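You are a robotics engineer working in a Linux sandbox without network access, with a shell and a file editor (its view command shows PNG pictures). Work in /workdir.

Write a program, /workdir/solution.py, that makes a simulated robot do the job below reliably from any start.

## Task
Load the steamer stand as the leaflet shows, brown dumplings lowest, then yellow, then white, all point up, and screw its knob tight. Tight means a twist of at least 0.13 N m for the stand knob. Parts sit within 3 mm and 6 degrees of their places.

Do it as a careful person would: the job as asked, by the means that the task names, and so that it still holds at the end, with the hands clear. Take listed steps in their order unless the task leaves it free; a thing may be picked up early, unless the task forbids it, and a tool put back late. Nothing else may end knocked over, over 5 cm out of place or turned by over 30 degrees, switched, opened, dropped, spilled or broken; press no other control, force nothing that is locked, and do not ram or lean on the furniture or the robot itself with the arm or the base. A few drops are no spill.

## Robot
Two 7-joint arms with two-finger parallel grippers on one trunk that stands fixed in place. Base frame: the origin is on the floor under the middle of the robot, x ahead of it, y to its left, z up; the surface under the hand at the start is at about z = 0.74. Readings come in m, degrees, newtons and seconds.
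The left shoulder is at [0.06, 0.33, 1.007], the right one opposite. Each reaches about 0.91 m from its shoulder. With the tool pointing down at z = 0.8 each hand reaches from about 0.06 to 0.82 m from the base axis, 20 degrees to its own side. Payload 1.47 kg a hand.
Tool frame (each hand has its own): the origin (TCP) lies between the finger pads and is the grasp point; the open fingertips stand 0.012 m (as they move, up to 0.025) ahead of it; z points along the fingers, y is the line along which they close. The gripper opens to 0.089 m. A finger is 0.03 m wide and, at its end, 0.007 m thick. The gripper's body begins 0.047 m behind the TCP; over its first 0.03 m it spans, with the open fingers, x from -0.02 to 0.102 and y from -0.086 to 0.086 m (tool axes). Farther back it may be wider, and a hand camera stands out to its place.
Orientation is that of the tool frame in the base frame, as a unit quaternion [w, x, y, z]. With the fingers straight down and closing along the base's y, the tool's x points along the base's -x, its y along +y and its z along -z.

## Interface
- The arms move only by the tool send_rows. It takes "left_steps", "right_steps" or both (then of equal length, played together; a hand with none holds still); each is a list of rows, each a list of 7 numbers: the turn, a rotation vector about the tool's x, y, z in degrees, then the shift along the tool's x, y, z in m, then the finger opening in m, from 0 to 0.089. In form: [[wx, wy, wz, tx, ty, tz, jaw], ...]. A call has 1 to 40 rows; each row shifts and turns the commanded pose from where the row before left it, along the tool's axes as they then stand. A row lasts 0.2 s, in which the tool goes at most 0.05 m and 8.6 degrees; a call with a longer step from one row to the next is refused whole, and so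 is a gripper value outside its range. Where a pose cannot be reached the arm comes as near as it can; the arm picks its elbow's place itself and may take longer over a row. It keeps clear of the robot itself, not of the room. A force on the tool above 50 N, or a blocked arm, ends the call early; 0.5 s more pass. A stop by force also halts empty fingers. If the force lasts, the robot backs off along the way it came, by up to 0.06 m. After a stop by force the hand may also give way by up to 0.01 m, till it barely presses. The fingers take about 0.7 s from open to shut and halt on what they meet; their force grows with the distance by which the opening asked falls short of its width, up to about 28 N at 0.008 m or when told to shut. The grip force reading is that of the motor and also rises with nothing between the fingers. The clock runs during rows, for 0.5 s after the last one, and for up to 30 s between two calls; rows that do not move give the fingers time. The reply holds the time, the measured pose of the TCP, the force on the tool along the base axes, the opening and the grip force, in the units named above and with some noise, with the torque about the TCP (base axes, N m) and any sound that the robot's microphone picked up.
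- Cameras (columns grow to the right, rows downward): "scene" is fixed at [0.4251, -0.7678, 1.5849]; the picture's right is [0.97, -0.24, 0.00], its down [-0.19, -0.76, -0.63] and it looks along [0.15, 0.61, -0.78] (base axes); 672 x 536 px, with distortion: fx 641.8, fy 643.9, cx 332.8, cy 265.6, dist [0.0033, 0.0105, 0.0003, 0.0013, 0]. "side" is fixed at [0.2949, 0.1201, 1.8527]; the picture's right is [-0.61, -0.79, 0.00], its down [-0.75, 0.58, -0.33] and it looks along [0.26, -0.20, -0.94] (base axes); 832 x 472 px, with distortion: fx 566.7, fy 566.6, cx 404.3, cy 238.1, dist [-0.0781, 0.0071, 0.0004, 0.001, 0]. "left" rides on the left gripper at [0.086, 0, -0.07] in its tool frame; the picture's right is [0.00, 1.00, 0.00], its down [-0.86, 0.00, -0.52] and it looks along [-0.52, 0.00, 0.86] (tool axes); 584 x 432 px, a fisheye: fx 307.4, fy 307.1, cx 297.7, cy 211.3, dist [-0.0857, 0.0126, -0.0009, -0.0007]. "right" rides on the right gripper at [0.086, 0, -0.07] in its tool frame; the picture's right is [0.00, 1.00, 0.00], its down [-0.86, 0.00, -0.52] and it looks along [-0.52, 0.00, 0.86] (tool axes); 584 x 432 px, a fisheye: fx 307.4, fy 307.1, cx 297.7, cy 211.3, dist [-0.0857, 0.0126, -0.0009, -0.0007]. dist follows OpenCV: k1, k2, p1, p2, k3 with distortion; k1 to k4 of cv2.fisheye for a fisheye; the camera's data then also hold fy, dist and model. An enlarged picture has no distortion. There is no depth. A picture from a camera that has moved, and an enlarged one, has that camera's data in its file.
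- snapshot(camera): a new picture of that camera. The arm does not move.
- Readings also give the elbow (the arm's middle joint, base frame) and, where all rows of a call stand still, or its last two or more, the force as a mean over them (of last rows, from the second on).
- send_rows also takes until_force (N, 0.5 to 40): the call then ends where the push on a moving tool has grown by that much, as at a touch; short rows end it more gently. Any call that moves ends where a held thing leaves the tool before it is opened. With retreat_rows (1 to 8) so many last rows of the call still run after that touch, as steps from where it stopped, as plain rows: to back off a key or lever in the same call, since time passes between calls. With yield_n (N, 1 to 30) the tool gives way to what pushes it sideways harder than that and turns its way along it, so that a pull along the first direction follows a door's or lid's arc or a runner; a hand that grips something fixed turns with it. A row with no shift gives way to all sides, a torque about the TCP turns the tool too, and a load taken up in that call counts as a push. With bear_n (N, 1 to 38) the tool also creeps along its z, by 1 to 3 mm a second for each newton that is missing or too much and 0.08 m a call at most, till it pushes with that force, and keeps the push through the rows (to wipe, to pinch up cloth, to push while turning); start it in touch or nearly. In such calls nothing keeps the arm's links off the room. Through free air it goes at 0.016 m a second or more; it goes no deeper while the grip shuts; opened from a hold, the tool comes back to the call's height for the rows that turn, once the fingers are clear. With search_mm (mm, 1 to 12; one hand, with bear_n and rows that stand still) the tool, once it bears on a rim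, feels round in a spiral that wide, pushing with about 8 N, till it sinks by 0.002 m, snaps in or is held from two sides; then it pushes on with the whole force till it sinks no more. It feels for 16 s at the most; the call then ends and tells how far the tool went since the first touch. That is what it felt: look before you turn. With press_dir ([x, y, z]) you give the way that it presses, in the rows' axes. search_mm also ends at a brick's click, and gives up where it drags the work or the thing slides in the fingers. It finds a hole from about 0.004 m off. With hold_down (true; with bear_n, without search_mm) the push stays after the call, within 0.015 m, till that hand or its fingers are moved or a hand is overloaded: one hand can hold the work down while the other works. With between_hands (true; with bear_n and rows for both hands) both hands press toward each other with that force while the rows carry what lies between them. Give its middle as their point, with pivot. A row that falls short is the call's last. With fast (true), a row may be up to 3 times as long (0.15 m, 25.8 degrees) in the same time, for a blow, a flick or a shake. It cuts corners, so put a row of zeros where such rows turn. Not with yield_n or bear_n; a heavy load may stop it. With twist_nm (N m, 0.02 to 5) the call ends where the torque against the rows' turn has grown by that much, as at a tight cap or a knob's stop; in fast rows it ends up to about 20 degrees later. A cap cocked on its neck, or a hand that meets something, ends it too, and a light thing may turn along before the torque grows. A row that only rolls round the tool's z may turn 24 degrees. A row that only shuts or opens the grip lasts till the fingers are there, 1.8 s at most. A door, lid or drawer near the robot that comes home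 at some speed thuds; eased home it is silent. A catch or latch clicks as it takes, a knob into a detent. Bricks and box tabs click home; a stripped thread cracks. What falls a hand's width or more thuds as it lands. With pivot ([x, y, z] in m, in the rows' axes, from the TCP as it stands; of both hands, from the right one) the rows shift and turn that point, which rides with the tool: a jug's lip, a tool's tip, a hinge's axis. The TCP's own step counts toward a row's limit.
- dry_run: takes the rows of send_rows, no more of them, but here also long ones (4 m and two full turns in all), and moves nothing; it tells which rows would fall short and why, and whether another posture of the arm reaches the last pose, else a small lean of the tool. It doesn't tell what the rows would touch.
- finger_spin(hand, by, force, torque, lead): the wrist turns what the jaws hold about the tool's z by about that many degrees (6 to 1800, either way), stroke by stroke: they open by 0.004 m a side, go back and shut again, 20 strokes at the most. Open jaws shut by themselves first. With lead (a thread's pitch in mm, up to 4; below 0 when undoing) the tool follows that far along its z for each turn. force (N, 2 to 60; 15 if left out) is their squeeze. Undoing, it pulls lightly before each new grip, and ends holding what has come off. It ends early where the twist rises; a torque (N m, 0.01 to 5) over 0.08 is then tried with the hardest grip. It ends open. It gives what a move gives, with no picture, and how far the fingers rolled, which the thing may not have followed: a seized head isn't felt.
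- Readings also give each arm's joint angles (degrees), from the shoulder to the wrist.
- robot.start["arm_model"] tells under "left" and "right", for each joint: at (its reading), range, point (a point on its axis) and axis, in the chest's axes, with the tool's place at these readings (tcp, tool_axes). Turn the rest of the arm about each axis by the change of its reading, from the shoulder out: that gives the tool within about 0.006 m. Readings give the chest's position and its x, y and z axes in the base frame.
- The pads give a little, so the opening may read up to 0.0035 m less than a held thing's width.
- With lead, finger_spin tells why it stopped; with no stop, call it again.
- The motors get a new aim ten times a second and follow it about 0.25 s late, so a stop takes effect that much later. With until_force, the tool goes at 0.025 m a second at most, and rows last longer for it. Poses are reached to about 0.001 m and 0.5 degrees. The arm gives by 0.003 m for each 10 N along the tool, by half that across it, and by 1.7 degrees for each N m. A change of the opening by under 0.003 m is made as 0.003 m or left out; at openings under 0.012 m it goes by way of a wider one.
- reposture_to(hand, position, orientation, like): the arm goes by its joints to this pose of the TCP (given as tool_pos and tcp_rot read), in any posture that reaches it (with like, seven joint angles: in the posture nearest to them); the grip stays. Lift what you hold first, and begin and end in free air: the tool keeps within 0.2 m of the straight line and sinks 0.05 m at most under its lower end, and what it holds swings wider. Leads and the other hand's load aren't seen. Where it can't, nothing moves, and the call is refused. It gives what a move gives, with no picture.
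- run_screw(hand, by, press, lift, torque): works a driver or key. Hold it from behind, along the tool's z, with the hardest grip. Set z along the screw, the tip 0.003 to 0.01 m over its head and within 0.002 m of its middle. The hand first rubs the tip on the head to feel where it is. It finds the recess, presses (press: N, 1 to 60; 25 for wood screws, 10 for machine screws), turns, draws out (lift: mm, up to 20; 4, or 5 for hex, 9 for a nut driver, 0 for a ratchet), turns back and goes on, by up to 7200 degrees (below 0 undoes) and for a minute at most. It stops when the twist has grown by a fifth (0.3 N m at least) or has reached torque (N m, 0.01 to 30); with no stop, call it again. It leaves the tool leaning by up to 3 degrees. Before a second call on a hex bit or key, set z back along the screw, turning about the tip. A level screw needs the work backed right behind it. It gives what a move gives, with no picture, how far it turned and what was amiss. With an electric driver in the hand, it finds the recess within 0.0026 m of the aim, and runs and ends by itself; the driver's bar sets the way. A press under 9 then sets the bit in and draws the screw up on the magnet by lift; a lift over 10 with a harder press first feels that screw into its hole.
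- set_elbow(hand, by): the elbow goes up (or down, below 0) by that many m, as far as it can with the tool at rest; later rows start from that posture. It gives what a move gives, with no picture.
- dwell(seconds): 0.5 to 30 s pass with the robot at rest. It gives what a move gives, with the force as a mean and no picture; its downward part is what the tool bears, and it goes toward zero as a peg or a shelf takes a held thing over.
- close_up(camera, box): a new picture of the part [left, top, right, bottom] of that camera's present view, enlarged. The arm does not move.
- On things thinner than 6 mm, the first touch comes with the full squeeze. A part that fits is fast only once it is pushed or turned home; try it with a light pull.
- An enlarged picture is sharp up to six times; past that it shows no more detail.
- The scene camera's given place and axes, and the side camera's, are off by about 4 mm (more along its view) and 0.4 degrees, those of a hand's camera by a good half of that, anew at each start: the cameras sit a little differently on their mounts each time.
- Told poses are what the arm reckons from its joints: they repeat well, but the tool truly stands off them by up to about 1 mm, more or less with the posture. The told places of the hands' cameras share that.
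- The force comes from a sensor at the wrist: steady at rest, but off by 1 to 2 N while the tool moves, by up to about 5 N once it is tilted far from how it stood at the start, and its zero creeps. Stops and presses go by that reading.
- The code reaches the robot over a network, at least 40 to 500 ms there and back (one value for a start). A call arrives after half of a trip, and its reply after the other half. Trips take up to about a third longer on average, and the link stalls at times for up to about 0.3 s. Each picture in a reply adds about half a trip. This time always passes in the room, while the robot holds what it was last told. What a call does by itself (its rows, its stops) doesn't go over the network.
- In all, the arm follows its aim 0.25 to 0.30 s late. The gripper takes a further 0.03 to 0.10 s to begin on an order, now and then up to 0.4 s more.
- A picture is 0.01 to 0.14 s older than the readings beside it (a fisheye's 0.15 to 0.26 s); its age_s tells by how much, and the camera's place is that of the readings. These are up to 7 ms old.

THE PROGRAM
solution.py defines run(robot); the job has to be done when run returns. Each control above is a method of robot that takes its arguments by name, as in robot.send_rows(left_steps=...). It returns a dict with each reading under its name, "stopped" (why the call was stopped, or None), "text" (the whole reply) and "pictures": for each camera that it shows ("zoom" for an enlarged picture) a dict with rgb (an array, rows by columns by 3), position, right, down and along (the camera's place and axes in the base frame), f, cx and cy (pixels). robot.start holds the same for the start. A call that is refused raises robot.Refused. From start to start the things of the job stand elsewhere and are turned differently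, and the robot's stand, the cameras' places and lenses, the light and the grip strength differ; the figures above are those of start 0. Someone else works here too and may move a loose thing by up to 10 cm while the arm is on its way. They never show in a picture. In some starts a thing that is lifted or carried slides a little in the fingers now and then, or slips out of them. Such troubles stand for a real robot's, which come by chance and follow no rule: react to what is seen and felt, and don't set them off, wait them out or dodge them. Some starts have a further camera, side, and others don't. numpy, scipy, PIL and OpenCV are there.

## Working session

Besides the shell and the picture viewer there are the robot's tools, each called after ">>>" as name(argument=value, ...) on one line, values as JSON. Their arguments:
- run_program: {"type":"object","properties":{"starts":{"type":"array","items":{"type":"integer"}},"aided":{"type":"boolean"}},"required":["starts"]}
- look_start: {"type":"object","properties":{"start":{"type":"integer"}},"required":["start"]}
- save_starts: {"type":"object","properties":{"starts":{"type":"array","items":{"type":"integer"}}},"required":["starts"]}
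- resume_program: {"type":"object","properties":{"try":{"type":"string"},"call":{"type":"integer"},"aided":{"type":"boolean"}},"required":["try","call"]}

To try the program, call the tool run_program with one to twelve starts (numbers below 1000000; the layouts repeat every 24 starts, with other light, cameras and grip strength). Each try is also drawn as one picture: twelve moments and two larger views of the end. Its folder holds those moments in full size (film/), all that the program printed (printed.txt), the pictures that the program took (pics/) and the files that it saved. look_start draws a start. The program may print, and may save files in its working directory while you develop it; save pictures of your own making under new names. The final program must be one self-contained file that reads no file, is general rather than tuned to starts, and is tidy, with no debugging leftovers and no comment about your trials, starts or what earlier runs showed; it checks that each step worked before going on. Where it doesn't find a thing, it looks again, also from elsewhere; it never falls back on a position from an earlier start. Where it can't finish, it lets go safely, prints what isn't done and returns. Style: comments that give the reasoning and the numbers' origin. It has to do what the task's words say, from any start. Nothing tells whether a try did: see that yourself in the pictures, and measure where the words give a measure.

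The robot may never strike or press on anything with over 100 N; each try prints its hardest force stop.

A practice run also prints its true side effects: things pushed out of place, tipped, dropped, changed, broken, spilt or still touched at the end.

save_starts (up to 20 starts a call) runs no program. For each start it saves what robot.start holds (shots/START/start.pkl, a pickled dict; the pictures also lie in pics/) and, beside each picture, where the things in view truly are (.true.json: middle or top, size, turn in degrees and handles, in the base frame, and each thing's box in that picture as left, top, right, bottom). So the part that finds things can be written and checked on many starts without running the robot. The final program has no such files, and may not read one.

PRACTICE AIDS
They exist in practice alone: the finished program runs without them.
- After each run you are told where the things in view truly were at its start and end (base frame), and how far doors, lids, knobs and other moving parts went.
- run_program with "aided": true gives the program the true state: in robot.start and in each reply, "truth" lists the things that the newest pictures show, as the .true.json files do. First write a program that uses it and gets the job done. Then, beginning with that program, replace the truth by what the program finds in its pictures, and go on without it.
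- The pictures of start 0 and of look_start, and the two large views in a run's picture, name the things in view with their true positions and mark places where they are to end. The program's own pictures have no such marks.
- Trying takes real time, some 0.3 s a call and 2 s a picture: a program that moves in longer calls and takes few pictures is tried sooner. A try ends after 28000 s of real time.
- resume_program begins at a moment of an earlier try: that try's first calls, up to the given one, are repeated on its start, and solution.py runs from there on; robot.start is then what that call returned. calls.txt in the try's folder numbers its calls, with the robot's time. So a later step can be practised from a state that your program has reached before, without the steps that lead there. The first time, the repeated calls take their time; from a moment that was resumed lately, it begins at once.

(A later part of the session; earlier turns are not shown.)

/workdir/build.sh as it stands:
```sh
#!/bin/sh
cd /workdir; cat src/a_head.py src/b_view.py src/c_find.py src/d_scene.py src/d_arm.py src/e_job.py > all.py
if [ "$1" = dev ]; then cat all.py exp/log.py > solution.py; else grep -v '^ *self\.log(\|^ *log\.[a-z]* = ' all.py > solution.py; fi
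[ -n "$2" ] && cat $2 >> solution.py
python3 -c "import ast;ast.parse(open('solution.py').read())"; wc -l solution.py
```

```bash
cd /workdir && cat src/c_find.py | grep -v '^ *log\.[a-z]* = '
```

```text
@dataclass(eq=False)
class Part:
    kind: str
    foot: np.ndarray        # the middle of its underside
    score: float = 1.0      # how surely it was seen
    axis: np.ndarray = field(default_factory=UP.copy)
    cup: float = 0.0        # of a plate: the bearing of one of its cups

    @property
    def shape(self):
        return SHAPES[self.kind]

    @property
    def radius(self):
        return max(self.shape.profile)[0] * MM

    @property
    def middle(self):
        return self.foot + self.shape.profile[-1][1] / 2 * MM * self.axis

    def rings(self, profile=None):
        """Points on the circles of its outline, or on others given as (radius, height) in mm."""
        radius, height = np.transpose(profile or self.shape.profile)[..., None, None] * MM
        return self.foot + (radius * heading(np.arange(0, 360, 10)) + height * UP) @ upright(self.axis)


def resting(kind, place, axis=UP):
    """A part with its middle over place and its lowest point at that height."""
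    part = Part(kind, np.zeros(3), axis=axis)
    return replace(part, foot=place - at_height(part.middle, part.rings()[..., 2].min()))


# A plate's twelve steam holes lie in three diamonds between the cups; as complex numbers,
# for a cup in the direction 0 (radii and angles measured in pictures from above).
HOLES = np.array([radius * MM * np.exp(1j * np.radians(group + side))
                  for group in (60, 180, 300) for radius, side in ((34, 0), (56, 0), (46, -9), (46, 9))])


def find_holes(patch):
    """The dark dots of a steam hole's size, 4.5 mm, as complex numbers."""
    grey = patch.rgb.mean(2)
    inside = patch.gather(grey, patch.band(0, 1.3 * MM)[0])
    around = patch.gather(grey, patch.band(3.2 * MM, 3.6 * MM)[0])
    score = patch.roundness(2.25 * MM, least=0.9) * (inside < 0.92 * around)
    return np.array([complex(*point[:2]) for point, _ in patch.peaks(score, 0.4, 2 * MM)[:200]])


def fit_plate(patch, middle, pose, seen, model):
    """A plate's place and lean from the perspective of its holes."""
    pixels = patch.view.pixels(np.column_stack([seen.real, seen.imag, np.full(len(seen), patch.middle[2])]))
    holes = np.column_stack([model.real, model.imag, np.zeros(len(model))])

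    def misfit(p):    # few holes tell little about the lean, which is then taken as level
        points = p[:3] * MM + holes @ (turn([*p[3:5], 0]) @ turn(UP * p[5])).T
        return np.r_[(patch.view.pixels(points) - pixels).ravel(), 0.1 * p[3:5]]

    p = least_squares(misfit, [middle.real / MM, middle.imag / MM, patch.middle[2] / MM, 0, 0,
                               np.degrees(np.angle(pose))], loss="soft_l1").x
    axis = turn([*p[3:5], 0])[:, 2]
    return Part("plate", p[:3] * MM - FACE * axis, len(seen) / 12, axis, p[5])


def find_plates(patch, slack=1.5 * MM):
    """The plates whose faces lie about in the patch's plane. Their shiny outlines mislead,
    so they are found by the pattern of their holes."""
    dots, plates = find_holes(patch), []
    while len(dots) >= 6:
        span = dots[None, :] - dots[:, None]
        best = (0,)
        for inner, outer in zip(*np.nonzero(abs(abs(span) - 22 * MM) < 2 * MM)):
            pose = span[inner, outer] / (HOLES[1] - HOLES[0])
            pose /= abs(pose)
            middle = (dots[inner] + dots[outer] - pose * (HOLES[0] + HOLES[1])) / 2
            for reach in (5 * slack, 2 * slack, slack):
                off = abs(middle + pose * HOLES[:, None] - dots)
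                hits = off.min(1) < reach
                seen, model = dots[off.argmin(1)[hits]], HOLES[hits]
                if len(seen) < 5:
                    break
                pose = np.vdot(model - model.mean(), seen) / np.sum(abs(model - model.mean()) ** 2)
                middle = seen.mean() - pose * model.mean()
            if len(seen) > best[0] and abs(abs(pose) - 1) < 0.06:
                best = (len(seen), middle, pose, seen, model)
        if best[0] < 6:
            break
        _, middle, pose, seen, model = best
        plates.append(fit_plate(patch, middle, pose, seen, model))
        dots = dots[abs(dots - middle) > 0.062]
    return plates


def tint(rgb):
    """Logarithms of red over green and of green over blue, which shade hardly changes."""
    red, green, blue = np.log(np.moveaxis(rgb, -1, 0) + 5)
    return red - green, green - blue


def ring_of(middle, inner, outer):
    return middle + np.linspace(inner, outer, 12)[:, None, None] * heading(np.arange(0, 360, 7.5))


def likeness(patch, part):
    """For each pixel: how well the patch's edges fit a drawing of the part that is shifted
    as far as that pixel lies from the middle, and how much of the drawing is in sight."""
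    half = int(0.032 * patch.scale)
    drawing = np.zeros((2 * half + 1, 2 * half + 1), np.uint8)

    def fill(points, shade):
        flat = patch.view.slide(points.reshape(-1, 3), patch.middle[2]) - patch.middle
        corners = np.int32(np.round((flat[:, :2] * patch.scale + half) * 16))    # in 16ths of a pixel
        cv2.fillConvexPoly(drawing, cv2.convexHull(corners), shade, cv2.LINE_8, 4)

    rings = part.rings()
    for k in range(len(rings) - 1):
        fill(rings[k:k + 2], 120)
    end = -1 if (patch.view.place - part.middle) @ part.axis > 0 else 0    # the end that shows
    fill(rings[end], 200)
    if part.kind == "sleeve" or (part.kind == "knob" and end == 0):
        fill(part.rings([(4.2, part.shape.profile[end][1])]), 80)    # the bore
    smooth = cv2.GaussianBlur(np.float32(drawing), (0, 0), max(0.35 * MM * patch.scale, 0.6))
    slope = np.gradient(smooth, axis=1) + 1j * np.gradient(smooth, axis=0)
    weight = abs(slope) / abs(slope).sum()
    return patch.agreement(weight, np.angle(slope), strict=0.5), patch.gather(patch.free, weight)


def match(patches, guess, within, least=0.7):
    """The places near guess at which such a part shows in these patches of one plane, as
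    parts, the likeliest first. Less than least of a whole drawing in sight lowers the score."""
    fit, shown = np.sum([likeness(patch, guess) for patch in patches], 0)
    middle = patches[0].middle
    return [replace(guess, foot=guess.foot + place - middle, score=score)
            for place, score in patches[0].peaks(fit / np.maximum(shown, least), 0, 0.004)
            if abs(place - middle).max() < within]


def kinds_for(views, part):
    """The kinds of a part's shape that its colour allows.

    Under many lights, white and steel have both tints within 0.2 of 0, yellow has 0.72 and
    more of green over blue, brown 0.2 and more of red over green, and the trays and the mat
    have less red than green. A warm light on white is told from brown by its brightness.
    """
    disc, found = ring_of(part.middle, 2 * MM, 0.75 * part.radius), []
    for view in views:
        shown = view.sample(disc, view.free) > 0
        if shown.mean() > 0.5:
            rgb, usual = view.sample(disc)[shown], np.percentile(view.rgb[::8, ::8].mean(2), 60)
            found.append([*tint(np.median(rgb, 0)), *np.percentile(rgb.mean(1), (30, 80)) / usual])
    if not found:
        return []
    red, yellow, dull, light = np.median(found, 0)
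    pale = light - 2.5 * red > 0.7
    allowed = {"yellow": yellow > 0.58 and red > -0.05,
               "brown": yellow <= 0.58 and red > 0.13 and not pale,
               "white": -0.14 < yellow < 0.32 and -0.17 < red < 0.28 and pale,
               "sleeve": light > 1,    # it mirrors whatever is near
               "knob": abs(yellow) < 0.3 and -0.17 < red < 0.3 and dull < 0.9}
    return [kind for kind in allowed if allowed[kind] and SHAPES[kind] is part.shape]


def find_rod(view, near, within):
    """The middle of the rod's tip, and how well it shows. Its turned face, 4 mm wide, glints as
    a star of edges that run outward; in the hand's shadow only its outline is left. 1.7 mm
    lower, under the chamfer, the rod has its full 6 mm."""
    face, shank = (Patch(view, near - depth * UP, within + 0.006, 7000) for depth in (0, 1.7 * MM))
    star = -face.roundness(0.5 * MM, 1.6 * MM, strict=-0.5)
    return face.best((1.5 * star + face.roundness(2 * MM) + shank.roundness(3 * MM)) / 3.5, within)


def with_lean(view, dumpling):
    """A dumpling that was taken to be upright, with the lean that its point shows; None if no
    point shows. Its outline from above is its widest band, 6 mm over the underside and
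    25.5 mm under the point. Seen from the point, where the pleats meet, its shading changes
    in the sharpest steps; the soft edges of shadows are filtered out first."""
    band = dumpling.foot + 0.006 * dumpling.axis
    patch = Patch(view, band, 0.024, 5000)
    grey = np.log(cv2.GaussianBlur(patch.rgb.mean(2), (0, 0), 0.8) + 10)
    grey -= cv2.GaussianBlur(grey, (0, 0), 4)
    body = np.float32(apart(patch.points, band) < 0.0135) * patch.free
    steps = np.arange(-12, 12, 0.4) * MM
    tries = np.stack(np.meshgrid(steps, steps), -1).reshape(-1, 1, 2)
    total, count = 0, 0
    for radius in np.arange(2.5, 11, 0.5) * MM:
        where = np.float32((tries + radius * heading(np.arange(0, 365, 5))[:, :2]) * patch.scale + patch.half)
        inside = cv2.remap(body, where, None, cv2.INTER_LINEAR)
        inside = inside[:, 1:] * inside[:, :-1]
        total += inside * np.clip(np.diff(cv2.remap(grey, where, None, cv2.INTER_LINEAR), axis=1), -0.03, 0.03)
        count += inside
    sharp = ((total / (count + 4)) ** 2).sum(1)
    if sharp.max() < 1.7 * np.percentile(sharp, 90):
        return None
    axis = view.slide(band + np.r_[tries[sharp.argmax(), 0], 0], band[2] + 0.0255) - band
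    axis /= np.linalg.norm(axis)
    return replace(dumpling, foot=band - 0.006 * axis, axis=axis)


def find_near(view, part, within, across=None):
    """The part as a close view shows it, about upright and near its supposed place, or None.
    Between pads that close along across, a part shows poorly, but it cannot be off that way."""
    if part.kind == "plate":    # the hand's mask is generous, and would cover holes that show beside the fingers
        found = find_plates(Patch(view, part.foot + FACE * part.axis, within + 0.065, 2200, masked=False))
        return next((plate for plate in found if apart(plate.foot, part.foot) < within), None)
    found, least = match([Patch(view, part.middle, within + 0.026, 3000)], part, within, least=0.6), 0.17
    if across is not None:
        found, least = [seen for seen in found if abs((seen.foot - part.foot) @ across) < 0.0018], 0.11
    for seen in found[:3]:
        if seen.score > least and (across is not None or part.kind in kinds_for([view], seen)):
            return with_lean(view, seen) if part.shape is DUMPLING else seen
    return None


def find_pose(views, part, floors):
    """The part, standing or toppled on one of these heights, as it best fits views from
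    several sides, or None. From above alone, a toppled dumpling is as round as an upright one."""
    patches = [Patch(view, at_height(part.middle, floors[0] + 0.013), 0.05, 1800) for view in views]
    tilts = part.shape.tilts if len(floors) == 1 else range(0, 151, 18)    # in a cup it may lie anyhow
    guesses = [resting(part.kind, at_height(part.middle, floor), leaning(tilt, azimuth)) for floor in floors
               for tilt in tilts for azimuth in range(0, 360, 12 if tilt % 180 else 360)]
    found = [seen for guess in guesses for seen in match(patches, guess, 0.022, least=1.4)[:1]
             if seen.score > 0.22 and part.kind in kinds_for(views, seen)]
    return max(found, key=lambda seen: seen.score, default=None)


def chart(views, z, test, bridge=1):
    """The points of a level grid over the table that pass a colour test in nearly all views
    of them, as one array for each large connected region. What stands higher drops out,
    since each view throws it onto another place."""
    grid = np.stack(np.meshgrid(np.arange(0.35, 1.1, 0.002), np.arange(-0.7, 0.7, 0.002), z), -1)[:, :, 0]
    seen = [view.sample(grid, view.free) > 0 for view in views]
    votes = [free & test(view.sample(grid, cv2.blur(view.rgb, (3, 3)))) for view, free in zip(views, seen)]
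    passed = ndimage.binary_opening(sum(votes) > 0.7 * sum(seen), iterations=2)
    regions, count = ndimage.label(ndimage.binary_dilation(passed, iterations=bridge))
    regions = [grid[passed & (regions == k + 1)] for k in range(count)]
    return [region for region in regions if len(region) > 4000]


def find_trays(views):
    """The corners of each tray's rim."""
    def blue_or_green(rgb):
        red, yellow = tint(rgb)
        return (red + yellow < -0.18) | (red < -0.18)
    return [cv2.boxPoints(cv2.minAreaRect(np.float32(region[:, :2])))
            for region in chart(views, RIM, blue_or_green, bridge=15)]


def find_table(views):
    """The corners (low, high) of the wood that was seen."""
    def wood(rgb):
        red, yellow = tint(rgb)
        return (red > 0.17) & (yellow < 0.7)
    regions = chart(views, TABLE, wood, bridge=15)
    if not regions:
        raise Mishap("the table is not in sight")
    return np.percentile(max(regions, key=len)[:, :2], (0.2, 99.8), axis=0)


def find_leaflet(views):
    """The ends (right, left) of the leaflet's front foot, or None."""
    def paper(rgb):
        red, yellow = tint(rgb)
        return (abs(red) < 0.17) & (abs(yellow - 0.08) < 0.2)
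    def behind(region):
        return np.sum((region[:, 0] > 0.75) & (abs(region[:, 1]) < 0.35))
    region = max(chart(views, TABLE, paper), key=behind, default=None)
    if region is None or behind(region) < 2000:
        return None
    y = np.unique(region[:, 1])
    x = ndimage.minimum(region[:, 0], np.searchsorted(y, region[:, 1]), np.arange(len(y)))
    slope, offset = siegelslopes(x, y)
    straight = y[abs(x - offset - slope * y) < 0.008]
    return np.array([[offset + slope * end, end, TABLE] for end in (straight.min(), straight.max())])
```

```bash
cd /workdir && ./build.sh && rm -rf old/src11 && cp -r src old/src11 && cp solution.py old/final11.py && grep -c "self.log\|truth\|pickle\|open(" solution.py; python3 -c "import solution; print('ok')"; ls runs/049_start74 | grep -v "^v[0-9]"
```

```text
1600 solution.py
0
ok
calls.txt
film
film.png
last_truth.pk
log.txt
pics
printed.txt
solution.py
```

>>> run_program(starts=[16,17,18,19,20])

```text
start 16: the program ran to its end; ended at 1341 s after 711 calls; force stops 0; side effects: none; picture: runs/050_start16/film.png
truly, at the start (base frame, m): steamer stand middle [0.574, -0.063, 0.819], turned 86.0 degrees; steamer plate middle [0.529, 0.19, 0.755], turned -83.0 degrees; brown dumpling middle [0.5, -0.23, 0.759], turned 90.0 degrees; brown dumpling middle [0.585, -0.3, 0.759], turned 130.0 degrees; brown dumpling middle [0.668, -0.33, 0.759], turned -21.0 degrees; spacer sleeve middle [0.48, -0.453, 0.755], turned 90.0 degrees; steamer plate middle [0.656, 0.287, 0.755], turned -83.0 degrees; yellow dumpling middle [0.585, -0.23, 0.759], turned 99.0 degrees; yellow dumpling middle [0.88, -0.363, 0.755], turned 149.0 degrees; yellow dumpling middle [0.5, -0.37, 0.759], turned 179.0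 degrees; spacer sleeve middle [0.546, -0.453, 0.755], turned 90.0 degrees; steamer plate middle [0.676, 0.128, 0.755], turned -83.0 degrees; white dumpling middle [0.649, -0.204, 0.759], turned 19.0 degrees; white dumpling middle [0.5, -0.3, 0.759], turned 148.0 degrees; white dumpling middle [0.585, -0.37, 0.759], turned -172.0 degrees; spacer sleeve middle [0.612, -0.453, 0.755], turned 90.0 degrees
truly, at the end (base frame, m): steamer stand middle [0.572, -0.066, 0.819], turned 81.0 degrees; steamer plate middle [0.572, -0.066, 0.809], turned -130.0 degrees; brown dumpling middle [0.577, -0.028, 0.772], turned 60.0 degrees; brown dumpling middle [0.536, -0.079, 0.772], turned 132.0 degrees; brown dumpling middle [0.6, -0.09, 0.772], turned 39.0 degrees; spacer sleeve middle [0.572, -0.066, 0.875], turned 122.0 degrees; steamer plate middle [0.571, -0.066, 0.765], turned -129.0 degrees; yellow dumpling middle [0.6, -0.091, 0.816], turned 151.0 degrees; yellow dumpling middle [0.536, -0.079, 0.816], turned 177.0 degrees; yellow dumpling middle [0.579, -0.03, 0.816], turned 167.0 degrees; spacer sleeve middle [0.572, -0.066, 0.787], turned 120.0 degrees; steamer plate middle [0.572, -0.066, 0.853], turned -132.0 degrees; white dumpling middle [0.537, -0.077, 0.86], turned 6.0 degrees; white dumpling middle [0.6, -0.091, 0.86], turned -164.0 degrees; white dumpling middle [0.58, -0.03, 0.86], turned 178.0 degrees; spacer sleeve middle [0.572, -0.066, 0.831], turned 120.0 degrees
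Looking again: it found no way there; nothing moved.
The stand is loaded and its knob is tight.

start 17: the program ran to its end; ended at 1199 s after 730 calls; force stops 0; side effects: none; picture: runs/050_start17/film.png
truly, at the start (base frame, m): steamer stand middle [0.592, -0.081, 0.819], turned -90.0 degrees; steamer plate middle [0.526, 0.192, 0.755], turned -99.0 degrees; brown dumpling middle [0.5, -0.23, 0.759], turned 90.0 degrees; brown dumpling middle [0.585, -0.3, 0.759], turned 130.0 degrees; brown dumpling middle [0.752, -0.303, 0.755], turned 153.0 degrees; spacer sleeve middle [0.48, -0.453, 0.755], turned 90.0 degrees; steamer plate middle [0.709, 0.251, 0.755], turned 75.0 degrees; yellow dumpling middle [0.585, -0.23, 0.759], turned 99.0 degrees; yellow dumpling middle [0.648, -0.326, 0.759], turned -13.0 degrees; yellow dumpling middle [0.5, -0.37, 0.759], turned 179.0 degrees; spacer sleeve middle [0.546, -0.453, 0.755], turned 90.0 degrees; steamer plate middle [0.651, 0.092, 0.755], turned -99.0 degrees; white dumpling middle [0.661, -0.202, 0.759], turned 139.0 degrees; white dumpling middle [0.5, -0.3, 0.759], turned 148.0 degrees; white dumpling middle [0.585, -0.37, 0.759], turned -172.0 degrees; spacer sleeve middle [0.612, -0.453, 0.755], turned 90.0 degrees
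truly, at the end (base frame, m): steamer stand middle [0.591, -0.084, 0.819], turned -95.0 degrees; steamer plate middle [0.591, -0.084, 0.765], turned -130.0 degrees; brown dumpling middle [0.597, -0.047, 0.772], turned 60.0 degrees; brown dumpling middle [0.619, -0.107, 0.772], turned 178.0 degrees; brown dumpling middle [0.555, -0.097, 0.772], turned -176.0 degrees; spacer sleeve middle [0.591, -0.084, 0.875], turned 129.0 degrees; steamer plate middle [0.59, -0.084, 0.853], turned -10.0 degrees; yellow dumpling middle [0.556, -0.096, 0.816], turned 110.0 degrees; yellow dumpling middle [0.62, -0.107, 0.816], turned 41.0 degrees; yellow dumpling middle [0.597, -0.047, 0.816], turned 167.0 degrees; spacer sleeve middle [0.591, -0.084, 0.787], turned 120.0 degrees; steamer plate middle [0.59, -0.084, 0.809], turned -130.0 degrees; white dumpling middle [0.556, -0.095, 0.86], turned 111.0 degrees; white dumpling middle [0.598, -0.047, 0.86], turned 129.0 degrees; white dumpling middle [0.621, -0.108, 0.86], turned -111.0 degrees; spacer sleeve middle [0.591, -0.083, 0.831], turned 117.0 degrees
Looking again: the brown dumpling is not where it was seen.
The stand is loaded and its knob is tight.

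start 18: the program ran to its end; ended at 943 s after 606 calls; force stops 0; side effects: none; picture: runs/050_start18/film.png
truly, at the start (base frame, m): steamer stand middle [0.646, -0.021, 0.819], turned 98.0 degrees; steamer plate middle [0.553, 0.236, 0.755], turned -88.0 degrees; brown dumpling middle [0.5, -0.177, 0.759], turned 87.0 degrees; brown dumpling middle [0.581, -0.251, 0.759], turned 127.0 degrees; brown dumpling middle [0.647, -0.154, 0.759], turned 73.0 degrees; spacer sleeve middle [0.468, -0.399, 0.755], turned 87.0 degrees; steamer plate middle [0.688, 0.321, 0.755], turned -88.0 degrees; yellow dumpling middle [0.585, -0.181, 0.759], turned 96.0 degrees; yellow dumpling middle [0.703, -0.213, 0.759], turned 32.0 degrees; yellow dumpling middle [0.493, -0.317, 0.759], turned 176.0 degrees; spacer sleeve middle [0.534, -0.402, 0.755], turned 87.0 degrees; steamer plate middle [0.694, 0.161, 0.755], turned -88.0 degrees; white dumpling middle [0.877, -0.352, 0.755], turned -134.0 degrees; white dumpling middle [0.496, -0.247, 0.759], turned 145.0 degrees; white dumpling middle [0.577, -0.321, 0.759], turned -175.0 degrees; spacer sleeve middle [0.6, -0.406, 0.755], turned 87.0 degrees
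truly, at the end (base frame, m): steamer stand middle [0.644, -0.021, 0.819], turned 96.0 degrees; steamer plate middle [0.644, -0.021, 0.809], turned -122.0 degrees; brown dumpling middle [0.645, 0.016, 0.772], turned 64.0 degrees; brown dumpling middle [0.675, -0.041, 0.772], turned -178.0 degrees; brown dumpling middle [0.611, -0.038, 0.772], turned 28.0 degrees; spacer sleeve middle [0.644, -0.02, 0.875], turned 135.0 degrees; steamer plate middle [0.644, -0.021, 0.765], turned -123.0 degrees; yellow dumpling middle [0.676, -0.042, 0.816], turned 142.0 degrees; yellow dumpling middle [0.647, 0.017, 0.816], turned 4.0 degrees; yellow dumpling middle [0.611, -0.037, 0.816], turned -137.0 degrees; spacer sleeve middle [0.644, -0.021, 0.787], turned 116.0 degrees; steamer plate middle [0.644, -0.021, 0.853], turned -123.0 degrees; white dumpling middle [0.611, -0.037, 0.86], turned -112.0 degrees; white dumpling middle [0.646, 0.017, 0.86], turned 126.0 degrees; white dumpling middle [0.677, -0.04, 0.86], turned -121.0 degrees; spacer sleeve middle [0.644, -0.02, 0.831], turned 115.0 degrees
The stand is loaded and its knob is tight.

start 19: the program ran to its end; ended at 1104 s after 679 calls; force stops 0; side effects: none; picture: runs/050_start19/film.png
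truly, at the start (base frame, m): steamer stand middle [0.61, -0.101, 0.819], turned -94.0 degrees; steamer plate middle [0.633, 0.155, 0.755], turned -90.0 degrees; brown dumpling middle [0.588, -0.26, 0.759], turned 90.0 degrees; brown dumpling middle [0.672, -0.331, 0.759], turned 130.0 degrees; brown dumpling middle [0.858, -0.238, 0.755], turned -21.0 degrees; spacer sleeve middle [0.567, -0.483, 0.755], turned 90.0 degrees; steamer plate middle [0.77, 0.237, 0.755], turned -90.0 degrees; yellow dumpling middle [0.673, -0.261, 0.759], turned 99.0 degrees; yellow dumpling middle [0.75, -0.379, 0.759], turned 31.0 degrees; yellow dumpling middle [0.587, -0.4, 0.759], turned 179.0 degrees; spacer sleeve middle [0.633, -0.483, 0.755], turned 90.0 degrees; steamer plate middle [0.772, 0.077, 0.755], turned -90.0 degrees; white dumpling middle [0.775, -0.245, 0.759], turned 146.0 degrees; white dumpling middle [0.587, -0.33, 0.759], turned 148.0 degrees; white dumpling middle [0.672, -0.401, 0.759], turned -172.0 degrees; spacer sleeve middle [0.699, -0.484, 0.755], turned 90.0 degrees
truly, at the end (base frame, m): steamer stand middle [0.609, -0.1, 0.819], turned -93.0 degrees; steamer plate middle [0.609, -0.1, 0.809], turned -126.0 degrees; brown dumpling middle [0.612, -0.064, 0.772], turned 75.0 degrees; brown dumpling middle [0.64, -0.123, 0.772], turned -176.0 degrees; brown dumpling middle [0.575, -0.115, 0.772], turned 11.0 degrees; spacer sleeve middle [0.608, -0.1, 0.787], turned 127.0 degrees; steamer plate middle [0.609, -0.101, 0.765], turned -126.0 degrees; yellow dumpling middle [0.64, -0.122, 0.816], turned 150.0 degrees; yellow dumpling middle [0.575, -0.116, 0.816], turned 55.0 degrees; yellow dumpling middle [0.614, -0.064, 0.816], turned 173.0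 degrees; spacer sleeve middle [0.609, -0.1, 0.831], turned 125.0 degrees; steamer plate middle [0.609, -0.1, 0.853], turned -126.0 degrees; white dumpling middle [0.64, -0.123, 0.86], turned -163.0 degrees; white dumpling middle [0.574, -0.116, 0.86], turned 176.0 degrees; white dumpling middle [0.613, -0.064, 0.86], turned -173.0 degrees; spacer sleeve middle [0.609, -0.1, 0.875], turned 123.0 degrees
Looking again: the yellow dumpling is not where it was seen.
The stand is loaded and its knob is tight.

start 20: the program ran to its end; ended at 1125 s after 694 calls; force stops 0; side effects: none; picture: runs/050_start20/film.png
truly, at the start (base frame, m): steamer stand middle [0.621, 0.016, 0.819], turned -85.0 degrees; steamer plate middle [0.52, 0.274, 0.755], turned -90.0 degrees; brown dumpling middle [0.5, -0.18, 0.759], turned 90.0 degrees; brown dumpling middle [0.585, -0.25, 0.759], turned 130.0 degrees; brown dumpling middle [0.813, -0.321, 0.755], turned 127.0 degrees; spacer sleeve middle [0.48, -0.403, 0.755], turned 90.0 degrees; steamer plate middle [0.658, 0.355, 0.755], turned -90.0 degrees; yellow dumpling middle [0.585, -0.18, 0.759], turned 99.0 degrees; yellow dumpling middle [0.705, -0.357, 0.759], turned 8.0 degrees; yellow dumpling middle [0.5, -0.32, 0.759], turned 179.0 degrees; spacer sleeve middle [0.546, -0.403, 0.755], turned 90.0 degrees; steamer plate middle [0.659, 0.195, 0.755], turned -90.0 degrees; white dumpling middle [0.859, -0.387, 0.755], turned -5.0 degrees; white dumpling middle [0.5, -0.25, 0.759], turned 148.0 degrees; white dumpling middle [0.585, -0.32, 0.759], turned -172.0 degrees; spacer sleeve middle [0.612, -0.403, 0.755], turned 90.0 degrees
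truly, at the end (base frame, m): steamer stand middle [0.615, 0.017, 0.819], turned -89.0 degrees; steamer plate middle [0.615, 0.016, 0.809], turned -123.0 degrees; brown dumpling middle [0.646, -0.003, 0.772], turned 135.0 degrees; brown dumpling middle [0.618, 0.055, 0.772], turned 123.0 degrees; brown dumpling middle [0.581, 0.001, 0.772], turned 149.0 degrees; spacer sleeve middle [0.615, 0.017, 0.875], turned 111.0 degrees; steamer plate middle [0.615, 0.016, 0.765], turned -123.0 degrees; yellow dumpling middle [0.617, 0.054, 0.816], turned 76.0 degrees; yellow dumpling middle [0.581, 0.001, 0.816], turned 24.0 degrees; yellow dumpling middle [0.647, -0.004, 0.816], turned -125.0 degrees; spacer sleeve middle [0.615, 0.017, 0.787], turned 121.0 degrees; steamer plate middle [0.615, 0.017, 0.853], turned -123.0 degrees; white dumpling middle [0.582, 0.0, 0.86], turned 30.0 degrees; white dumpling middle [0.645, -0.004, 0.86], turned -162.0 degrees; white dumpling middle [0.618, 0.053, 0.86], turned -177.0 degrees; spacer sleeve middle [0.615, 0.017, 0.831], turned 120.0 degrees
Looking again: the brown dumpling is not where it was seen.
Looking again: the left hand did not get through (stopped in row 5 (left hand): the held thing left the tool; the commanded pose is now the measured one).
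The stand is loaded and its knob is tight.
```

```bash
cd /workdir
cat > chk.py <<'EOF'
# rows: start | plates (x y yaw) low..top | brown, yellow, white (x y), all mm
import numpy as np,sys
for l in open('ends.txt'):
    s,P,D=l.split('|'); P=np.array(P.split(),float).reshape(3,3); D=np.array(D.split(),float).reshape(3,3,2); out=[]
    for p,d in zip(P,D):
        a=np.radians(p[2]+90+np.arange(0,360,120)); cups=p[:2]+37.5*np.c_[np.cos(a),np.sin(a)]
        e=np.linalg.norm(d[:,None]-cups,axis=2); assert len(set(e.argmin(1)))==3; out+=list(e.min(1))
    y=(P[:,2]-P[0,2]+60)%120-60
    print(s,'dumplings off',np.round(out,1),'max %.1f'%max(out),'plate yaw spread',np.ptp(y))
EOF
cat > ends.txt <<'EOF'
16|571 -66 -129 572 -66 -130 572 -66 -132|577 -28 536 -79 600 -90 600 -91 536 -79 579 -30 537 -77 600 -91 580 -30
17|591 -84 -130 590 -84 -130 590 -84 -10|597 -47 619 -107 555 -97 556 -96 620 -107 597 -47 556 -95 598 -47 621 -108
18|644 -21 -123 644 -21 -122 644 -21 -123|645 16 675 -41 611 -38 676 -42 647 17 611 -37 611 -37 646 17 677 -40
19|609 -101 -126 609 -100 -126 609 -100 -126|612 -64 640 -123 575 -115 640 -122 575 -116 614 -64 640 -123 574 -116 613 -64
20|615 16 -123 615 16 -123 615 17 -123|646 -3 618 55 581 1 617 54 581 1 647 -4 582 0 645 -4 618 53
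EOF
python3 chk.py
```

```text
16 dumplings off [1.  0.4 0.4 1.2 0.8 1.1 0.9 0.2 0.7] max 1.2 plate yaw spread 3.0
17 dumplings off [0.5 1.3 0.8 1.5 1.7 0.5 2.2 1.5 2.3] max 2.3 plate yaw spread 0.0
18 dumplings off [1.1 0.6 0.4 1.1 1.8 1.6 1.1 0.6 2.1] max 2.1 plate yaw spread 1.0
19 dumplings off [1.  0.7 1.3 0.7 0.8 1.7 1.2 1.1 1.3] max 1.7 plate yaw spread 0.0
20 dumplings off [1.5 1.9 2.1 0.6 2.1 0.7 0.4 1.6 1.8] max 2.1 plate yaw spread 0.0
```

View /workdir/runs/050_start20/film.png

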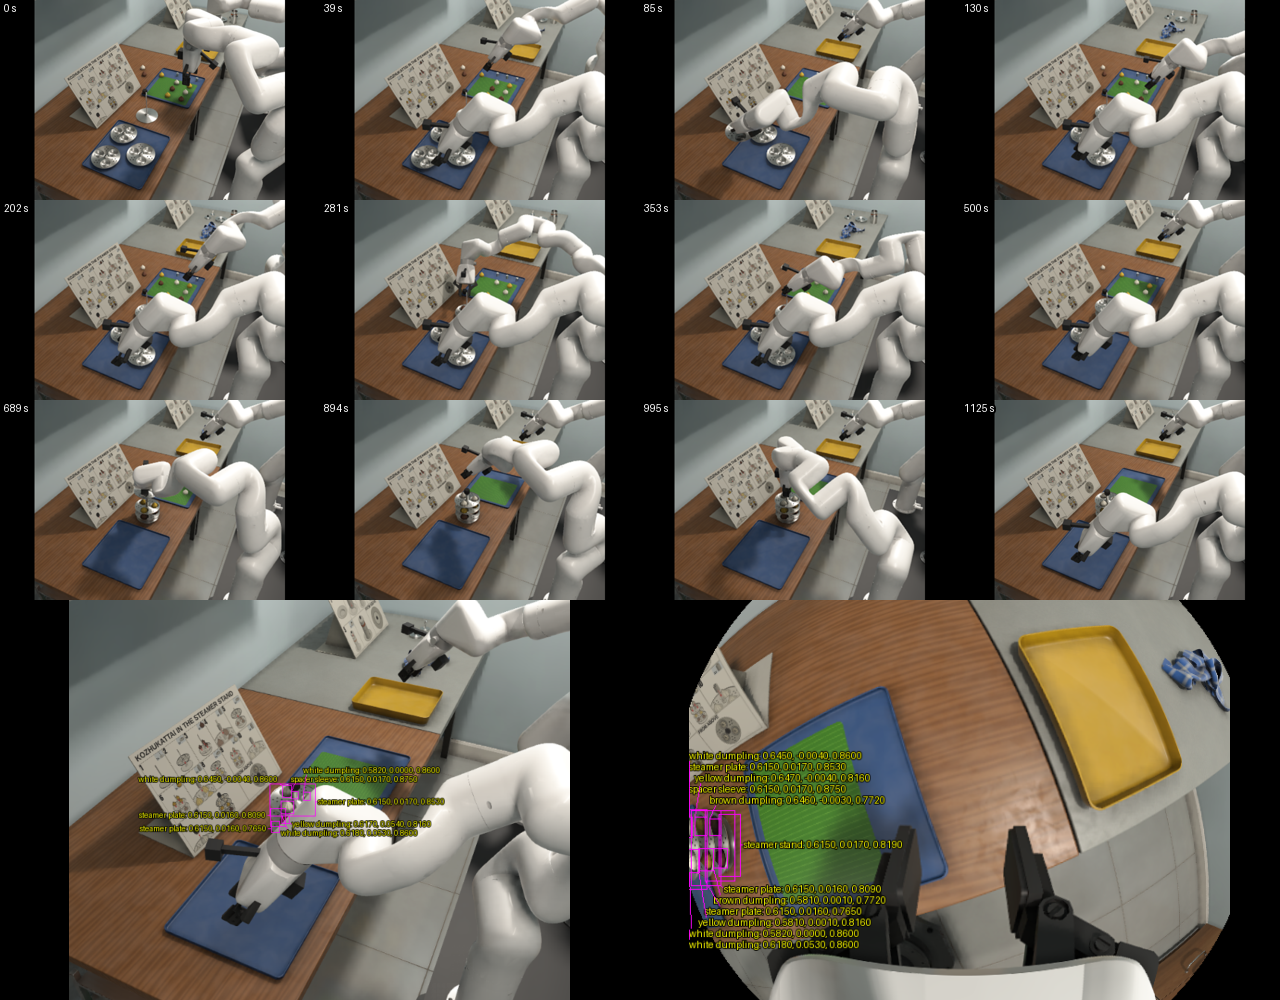

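>>> run_program(starts=[21,22,23,101,108])

```text
start 21: the program ran to its end; ended at 1719 s after 1008 calls; force stops 0; side effects: none; picture: runs/051_start21/film.png
truly, at the start (base frame, m): steamer stand middle [0.695, 0.014, 0.819], turned -92.0 degrees; steamer plate middle [0.607, 0.284, 0.755], turned -90.0 degrees; brown dumpling middle [0.598, -0.128, 0.759], turned 88.0 degrees; brown dumpling middle [0.68, -0.201, 0.759], turned 128.0 degrees; brown dumpling middle [0.845, -0.322, 0.755], turned 173.0 degrees; spacer sleeve middle [0.571, -0.35, 0.755], turned 88.0 degrees; steamer plate middle [0.746, 0.363, 0.755], turned -90.0 degrees; yellow dumpling middle [0.683, -0.131, 0.759], turned 97.0 degrees; yellow dumpling middle [0.785, -0.1, 0.759], turned -138.0 degrees; yellow dumpling middle [0.593, -0.268, 0.759], turned 177.0 degrees; spacer sleeve middle [0.637, -0.352, 0.755], turned 88.0 degrees; steamer plate middle [0.744, 0.203, 0.755], turned -90.0 degrees; white dumpling middle [0.752, -0.351, 0.759], turned 167.0 degrees; white dumpling middle [0.596, -0.198, 0.759], turned 146.0 degrees; white dumpling middle [0.678, -0.271, 0.759], turned -174.0 degrees; spacer sleeve middle [0.703, -0.354, 0.755], turned 88.0 degrees
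truly, at the end (base frame, m): steamer stand middle [0.695, 0.013, 0.819], turned -92.0 degrees; steamer plate middle [0.695, 0.013, 0.809], turned -122.0 degrees; brown dumpling middle [0.696, 0.051, 0.772], turned 72.0 degrees; brown dumpling middle [0.728, -0.006, 0.772], turned 170.0 degrees; brown dumpling middle [0.662, -0.004, 0.772], turned 170.0 degrees; spacer sleeve middle [0.695, 0.014, 0.787], turned 113.0 degrees; steamer plate middle [0.695, 0.013, 0.765], turned -121.0 degrees; yellow dumpling middle [0.697, 0.049, 0.816], turned 77.0 degrees; yellow dumpling middle [0.663, -0.005, 0.816], turned -164.0 degrees; yellow dumpling middle [0.728, -0.008, 0.816], turned -134.0 degrees; spacer sleeve middle [0.696, 0.014, 0.831], turned 114.0 degrees; steamer plate middle [0.695, 0.013, 0.853], turned -122.0 degrees; white dumpling middle [0.662, -0.004, 0.86], turned -159.0 degrees; white dumpling middle [0.727, -0.007, 0.86], turned -170.0 degrees; white dumpling middle [0.696, 0.051, 0.86], turned 177.0 degrees; spacer sleeve middle [0.695, 0.014, 0.875], turned 113.0 degrees
Looking again: a brown dumpling does not sit right.
Looking again: a white dumpling does not sit right.
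Looking again: it found no way there; nothing moved.
Looking again: the left hand finds no free way.
Looking again: the left hand finds no free way.
Looking again: the left hand finds no free way.
Looking again: the left hand finds no free way.
Looking again: the left hand finds no free way.
Looking again: the left hand finds no free way.
Looking again: the left hand finds no free way.
Looking again: the left hand finds no free way.
Looking again: it found no way there; nothing moved.
Looking again: the left hand finds no free way.
Looking again: the left hand finds no free way.
Looking again: the left hand finds no free way.
Not done: the knob.

start 22: the program ran to its end; ended at 1329 s after 675 calls; force stops 0; side effects: none; picture: runs/051_start22/film.png
truly, at the start (base frame, m): steamer stand middle [0.617, 0.061, 0.819], turned -95.0 degrees; steamer plate middle [0.539, 0.356, 0.755], turned -96.0 degrees; brown dumpling middle [0.5, -0.08, 0.759], turned 90.0 degrees; brown dumpling middle [0.585, -0.15, 0.759], turned 130.0 degrees; brown dumpling middle [0.697, -0.204, 0.759], turned -136.0 degrees; spacer sleeve middle [0.48, -0.303, 0.755], turned 90.0 degrees; steamer plate middle [0.685, 0.42, 0.755], turned -96.0 degrees; yellow dumpling middle [0.585, -0.08, 0.759], turned 99.0 degrees; yellow dumpling middle [0.825, -0.297, 0.755], turned 15.0 degrees; yellow dumpling middle [0.5, -0.22, 0.759], turned 179.0 degrees; spacer sleeve middle [0.546, -0.303, 0.755], turned 90.0 degrees; steamer plate middle [0.667, 0.261, 0.755], turned -96.0 degrees; white dumpling middle [0.795, -0.235, 0.755], turned 138.0 degrees; white dumpling middle [0.5, -0.15, 0.759], turned 148.0 degrees; white dumpling middle [0.585, -0.22, 0.759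], turned -172.0 degrees; spacer sleeve middle [0.612, -0.303, 0.755], turned 90.0 degrees
truly, at the end (base frame, m): steamer stand middle [0.616, 0.064, 0.819], turned -100.0 degrees; steamer plate middle [0.616, 0.065, 0.809], turned -122.0 degrees; brown dumpling middle [0.583, 0.045, 0.772], turned 85.0 degrees; brown dumpling middle [0.649, 0.044, 0.772], turned -176.0 degrees; brown dumpling middle [0.617, 0.101, 0.772], turned -148.0 degrees; spacer sleeve middle [0.616, 0.064, 0.875], turned 102.0 degrees; steamer plate middle [0.616, 0.064, 0.853], turned -124.0 degrees; yellow dumpling middle [0.617, 0.101, 0.816], turned 68.0 degrees; yellow dumpling middle [0.583, 0.046, 0.816], turned 36.0 degrees; yellow dumpling middle [0.647, 0.044, 0.816], turned -133.0 degrees; spacer sleeve middle [0.615, 0.065, 0.787], turned 122.0 degrees; steamer plate middle [0.616, 0.064, 0.765], turned -121.0 degrees; white dumpling middle [0.647, 0.043, 0.86], turned -170.0 degrees; white dumpling middle [0.583, 0.047, 0.86], turned 149.0 degrees; white dumpling middle [0.619, 0.1, 0.86], turned 171.0 degrees; spacer sleeve middle [0.616, 0.064, 0.831], turned 106.0 degrees
Looking again: the yellow dumpling is not where it was seen.
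The stand is loaded and its knob is tight.

start 23: the program ran to its end; ended at 1196 s after 686 calls; force stops 0; side effects: none; picture: runs/051_start23/film.png
truly, at the start (base frame, m): steamer stand middle [0.625, 0.12, 0.819], turned -97.0 degrees; steamer plate middle [0.529, 0.408, 0.755], turned -87.0 degrees; brown dumpling middle [0.488, -0.027, 0.759], turned 92.0 degrees; brown dumpling middle [0.575, -0.094, 0.759], turned 132.0 degrees; brown dumpling middle [0.875, -0.163, 0.755], turned -98.0 degrees; spacer sleeve middle [0.475, -0.251, 0.755], turned 92.0 degrees; steamer plate middle [0.662, 0.496, 0.755], turned -87.0 degrees; yellow dumpling middle [0.573, -0.024, 0.759], turned 101.0 degrees; yellow dumpling middle [0.766, -0.119, 0.755], turned 177.0 degrees; yellow dumpling middle [0.492, -0.167, 0.759], turned -179.0 degrees; spacer sleeve middle [0.541, -0.249, 0.755], turned 92.0 degrees; steamer plate middle [0.672, 0.336, 0.755], turned -87.0 degrees; white dumpling middle [0.682, -0.025, 0.759], turned -87.0 degrees; white dumpling middle [0.49, -0.097, 0.759], turned 150.0 degrees; white dumpling middle [0.577, -0.164, 0.759], turned -170.0 degrees; spacer sleeve middle [0.607, -0.247, 0.755], turned 92.0 degrees
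truly, at the end (base frame, m): steamer stand middle [0.626, 0.117, 0.819], turned -98.0 degrees; steamer plate middle [0.626, 0.117, 0.809], turned -114.0 degrees; brown dumpling middle [0.662, 0.102, 0.772], turned 120.0 degrees; brown dumpling middle [0.622, 0.155, 0.772], turned 121.0 degrees; brown dumpling middle [0.596, 0.094, 0.772], turned -89.0 degrees; spacer sleeve middle [0.627, 0.117, 0.831], turned 133.0 degrees; steamer plate middle [0.626, 0.117, 0.853], turned -115.0 degrees; yellow dumpling middle [0.66, 0.102, 0.816], turned 135.0 degrees; yellow dumpling middle [0.622, 0.154, 0.816], turned 166.0 degrees; yellow dumpling middle [0.595, 0.096, 0.816], turned -169.0 degrees; spacer sleeve middle [0.626, 0.118, 0.787], turned 113.0 degrees; steamer plate middle [0.626, 0.117, 0.765], turned -113.0 degrees; white dumpling middle [0.596, 0.096, 0.86], turned -71.0 degrees; white dumpling middle [0.659, 0.102, 0.86], turned 142.0 degrees; white dumpling middle [0.624, 0.155, 0.86], turned 177.0 degrees; spacer sleeve middle [0.626, 0.118, 0.875], turned 113.0 degrees
Looking again: the yellow dumpling is not where it was seen.
The stand is loaded and its knob is tight.

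start 101: the program ran to its end; ended at 1319 s after 714 calls; force stops 0; side effects: none; picture: runs/051_start101/film.png
truly, at the start (base frame, m): steamer stand middle [0.594, 0.107, 0.819], turned -7.0 degrees; steamer plate middle [0.536, 0.366, 0.755], turned -94.0 degrees; brown dumpling middle [0.488, -0.049, 0.759], turned 92.0 degrees; brown dumpling middle [0.576, -0.116, 0.759], turned 132.0 degrees; brown dumpling middle [0.708, -0.224, 0.759], turned 129.0 degrees; spacer sleeve middle [0.477, -0.273, 0.755], turned 92.0 degrees; steamer plate middle [0.679, 0.436, 0.755], turned -94.0 degrees; yellow dumpling middle [0.573, -0.046, 0.759], turned 101.0 degrees; yellow dumpling middle [0.824, -0.184, 0.755], turned 61.0 degrees; yellow dumpling middle [0.494, -0.189, 0.759], turned -179.0 degrees; spacer sleeve middle [0.543, -0.27, 0.755], turned 92.0 degrees; steamer plate middle [0.668, 0.276, 0.755], turned -94.0 degrees; white dumpling middle [0.759, -0.063, 0.755], turned -147.0 degrees; white dumpling middle [0.491, -0.119, 0.759], turned 150.0 degrees; white dumpling middle [0.579, -0.186, 0.759], turned -170.0 degrees; spacer sleeve middle [0.609, -0.268, 0.755], turned 92.0 degrees
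truly, at the end (base frame, m): steamer stand middle [0.595, 0.105, 0.819], turned -11.0 degrees; steamer plate middle [0.595, 0.105, 0.809], turned -119.0 degrees; brown dumpling middle [0.628, 0.089, 0.772], turned 126.0 degrees; brown dumpling middle [0.594, 0.143, 0.772], turned 100.0 degrees; brown dumpling middle [0.564, 0.086, 0.772], turned 137.0 degrees; spacer sleeve middle [0.596, 0.105, 0.787], turned 109.0 degrees; steamer plate middle [0.595, 0.105, 0.853], turned -121.0 degrees; yellow dumpling middle [0.594, 0.142, 0.816], turned 74.0 degrees; yellow dumpling middle [0.627, 0.087, 0.816], turned 112.0 degrees; yellow dumpling middle [0.563, 0.085, 0.816], turned -172.0 degrees; spacer sleeve middle [0.595, 0.106, 0.875], turned 111.0 degrees; steamer plate middle [0.595, 0.105, 0.765], turned -118.0 degrees; white dumpling middle [0.628, 0.085, 0.86], turned -57.0 degrees; white dumpling middle [0.563, 0.087, 0.86], turned 137.0 degrees; white dumpling middle [0.596, 0.142, 0.86], turned 170.0 degrees; spacer sleeve middle [0.595, 0.106, 0.831], turned 112.0 degrees
Looking again: the white dumpling is not where it was seen.
The stand is loaded and its knob is tight.

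start 108: the program ran to its end; ended at 1169 s after 712 calls; force stops 0; side effects: none; picture: runs/051_start108/film.png
truly, at the start (base frame, m): steamer stand middle [0.62, 0.078, 0.819], turned -177.0 degrees; steamer plate middle [0.525, 0.362, 0.755], turned -92.0 degrees; brown dumpling middle [0.5, -0.08, 0.759], turned 90.0 degrees; brown dumpling middle [0.585, -0.15, 0.759], turned 130.0 degrees; brown dumpling middle [0.665, -0.269, 0.759], turned 147.0 degrees; spacer sleeve middle [0.48, -0.303, 0.755], turned 90.0 degrees; steamer plate middle [0.666, 0.437, 0.755], turned -92.0 degrees; yellow dumpling middle [0.585, -0.08, 0.759], turned 99.0 degrees; yellow dumpling middle [0.762, -0.053, 0.755], turned 173.0 degrees; yellow dumpling middle [0.5, -0.22, 0.759], turned 179.0 degrees; spacer sleeve middle [0.546, -0.303, 0.755], turned 90.0 degrees; steamer plate middle [0.688, 0.26, 0.755], turned -168.0 degrees; white dumpling middle [0.65, -0.044, 0.759], turned 66.0 degrees; white dumpling middle [0.5, -0.15, 0.759], turned 148.0 degrees; white dumpling middle [0.585, -0.22, 0.759], turned -172.0 degrees; spacer sleeve middle [0.612, -0.303, 0.755], turned 90.0 degrees
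truly, at the end (base frame, m): steamer stand middle [0.621, 0.075, 0.819], turned -178.0 degrees; steamer plate middle [0.62, 0.076, 0.765], turned -116.0 degrees; brown dumpling middle [0.617, 0.113, 0.772], turned 77.0 degrees; brown dumpling middle [0.59, 0.055, 0.772], turned 136.0 degrees; brown dumpling middle [0.654, 0.06, 0.772], turned -157.0 degrees; spacer sleeve middle [0.621, 0.076, 0.875], turned 106.0 degrees; steamer plate middle [0.62, 0.075, 0.809], turned -117.0 degrees; yellow dumpling middle [0.618, 0.113, 0.816], turned 89.0 degrees; yellow dumpling middle [0.588, 0.055, 0.816], turned 179.0 degrees; yellow dumpling middle [0.653, 0.058, 0.816], turned -122.0 degrees; spacer sleeve middle [0.621, 0.076, 0.787], turned 116.0 degrees; steamer plate middle [0.62, 0.075, 0.853], turned 122.0 degrees; white dumpling middle [0.588, 0.056, 0.86], turned 38.0 degrees; white dumpling middle [0.652, 0.057, 0.86], turned 177.0 degrees; white dumpling middle [0.62, 0.113, 0.86], turned 177.0 degrees; spacer sleeve middle [0.621, 0.076, 0.831], turned 116.0 degrees
Looking again: the plate is not where it was seen.
The stand is loaded and its knob is tight.
```

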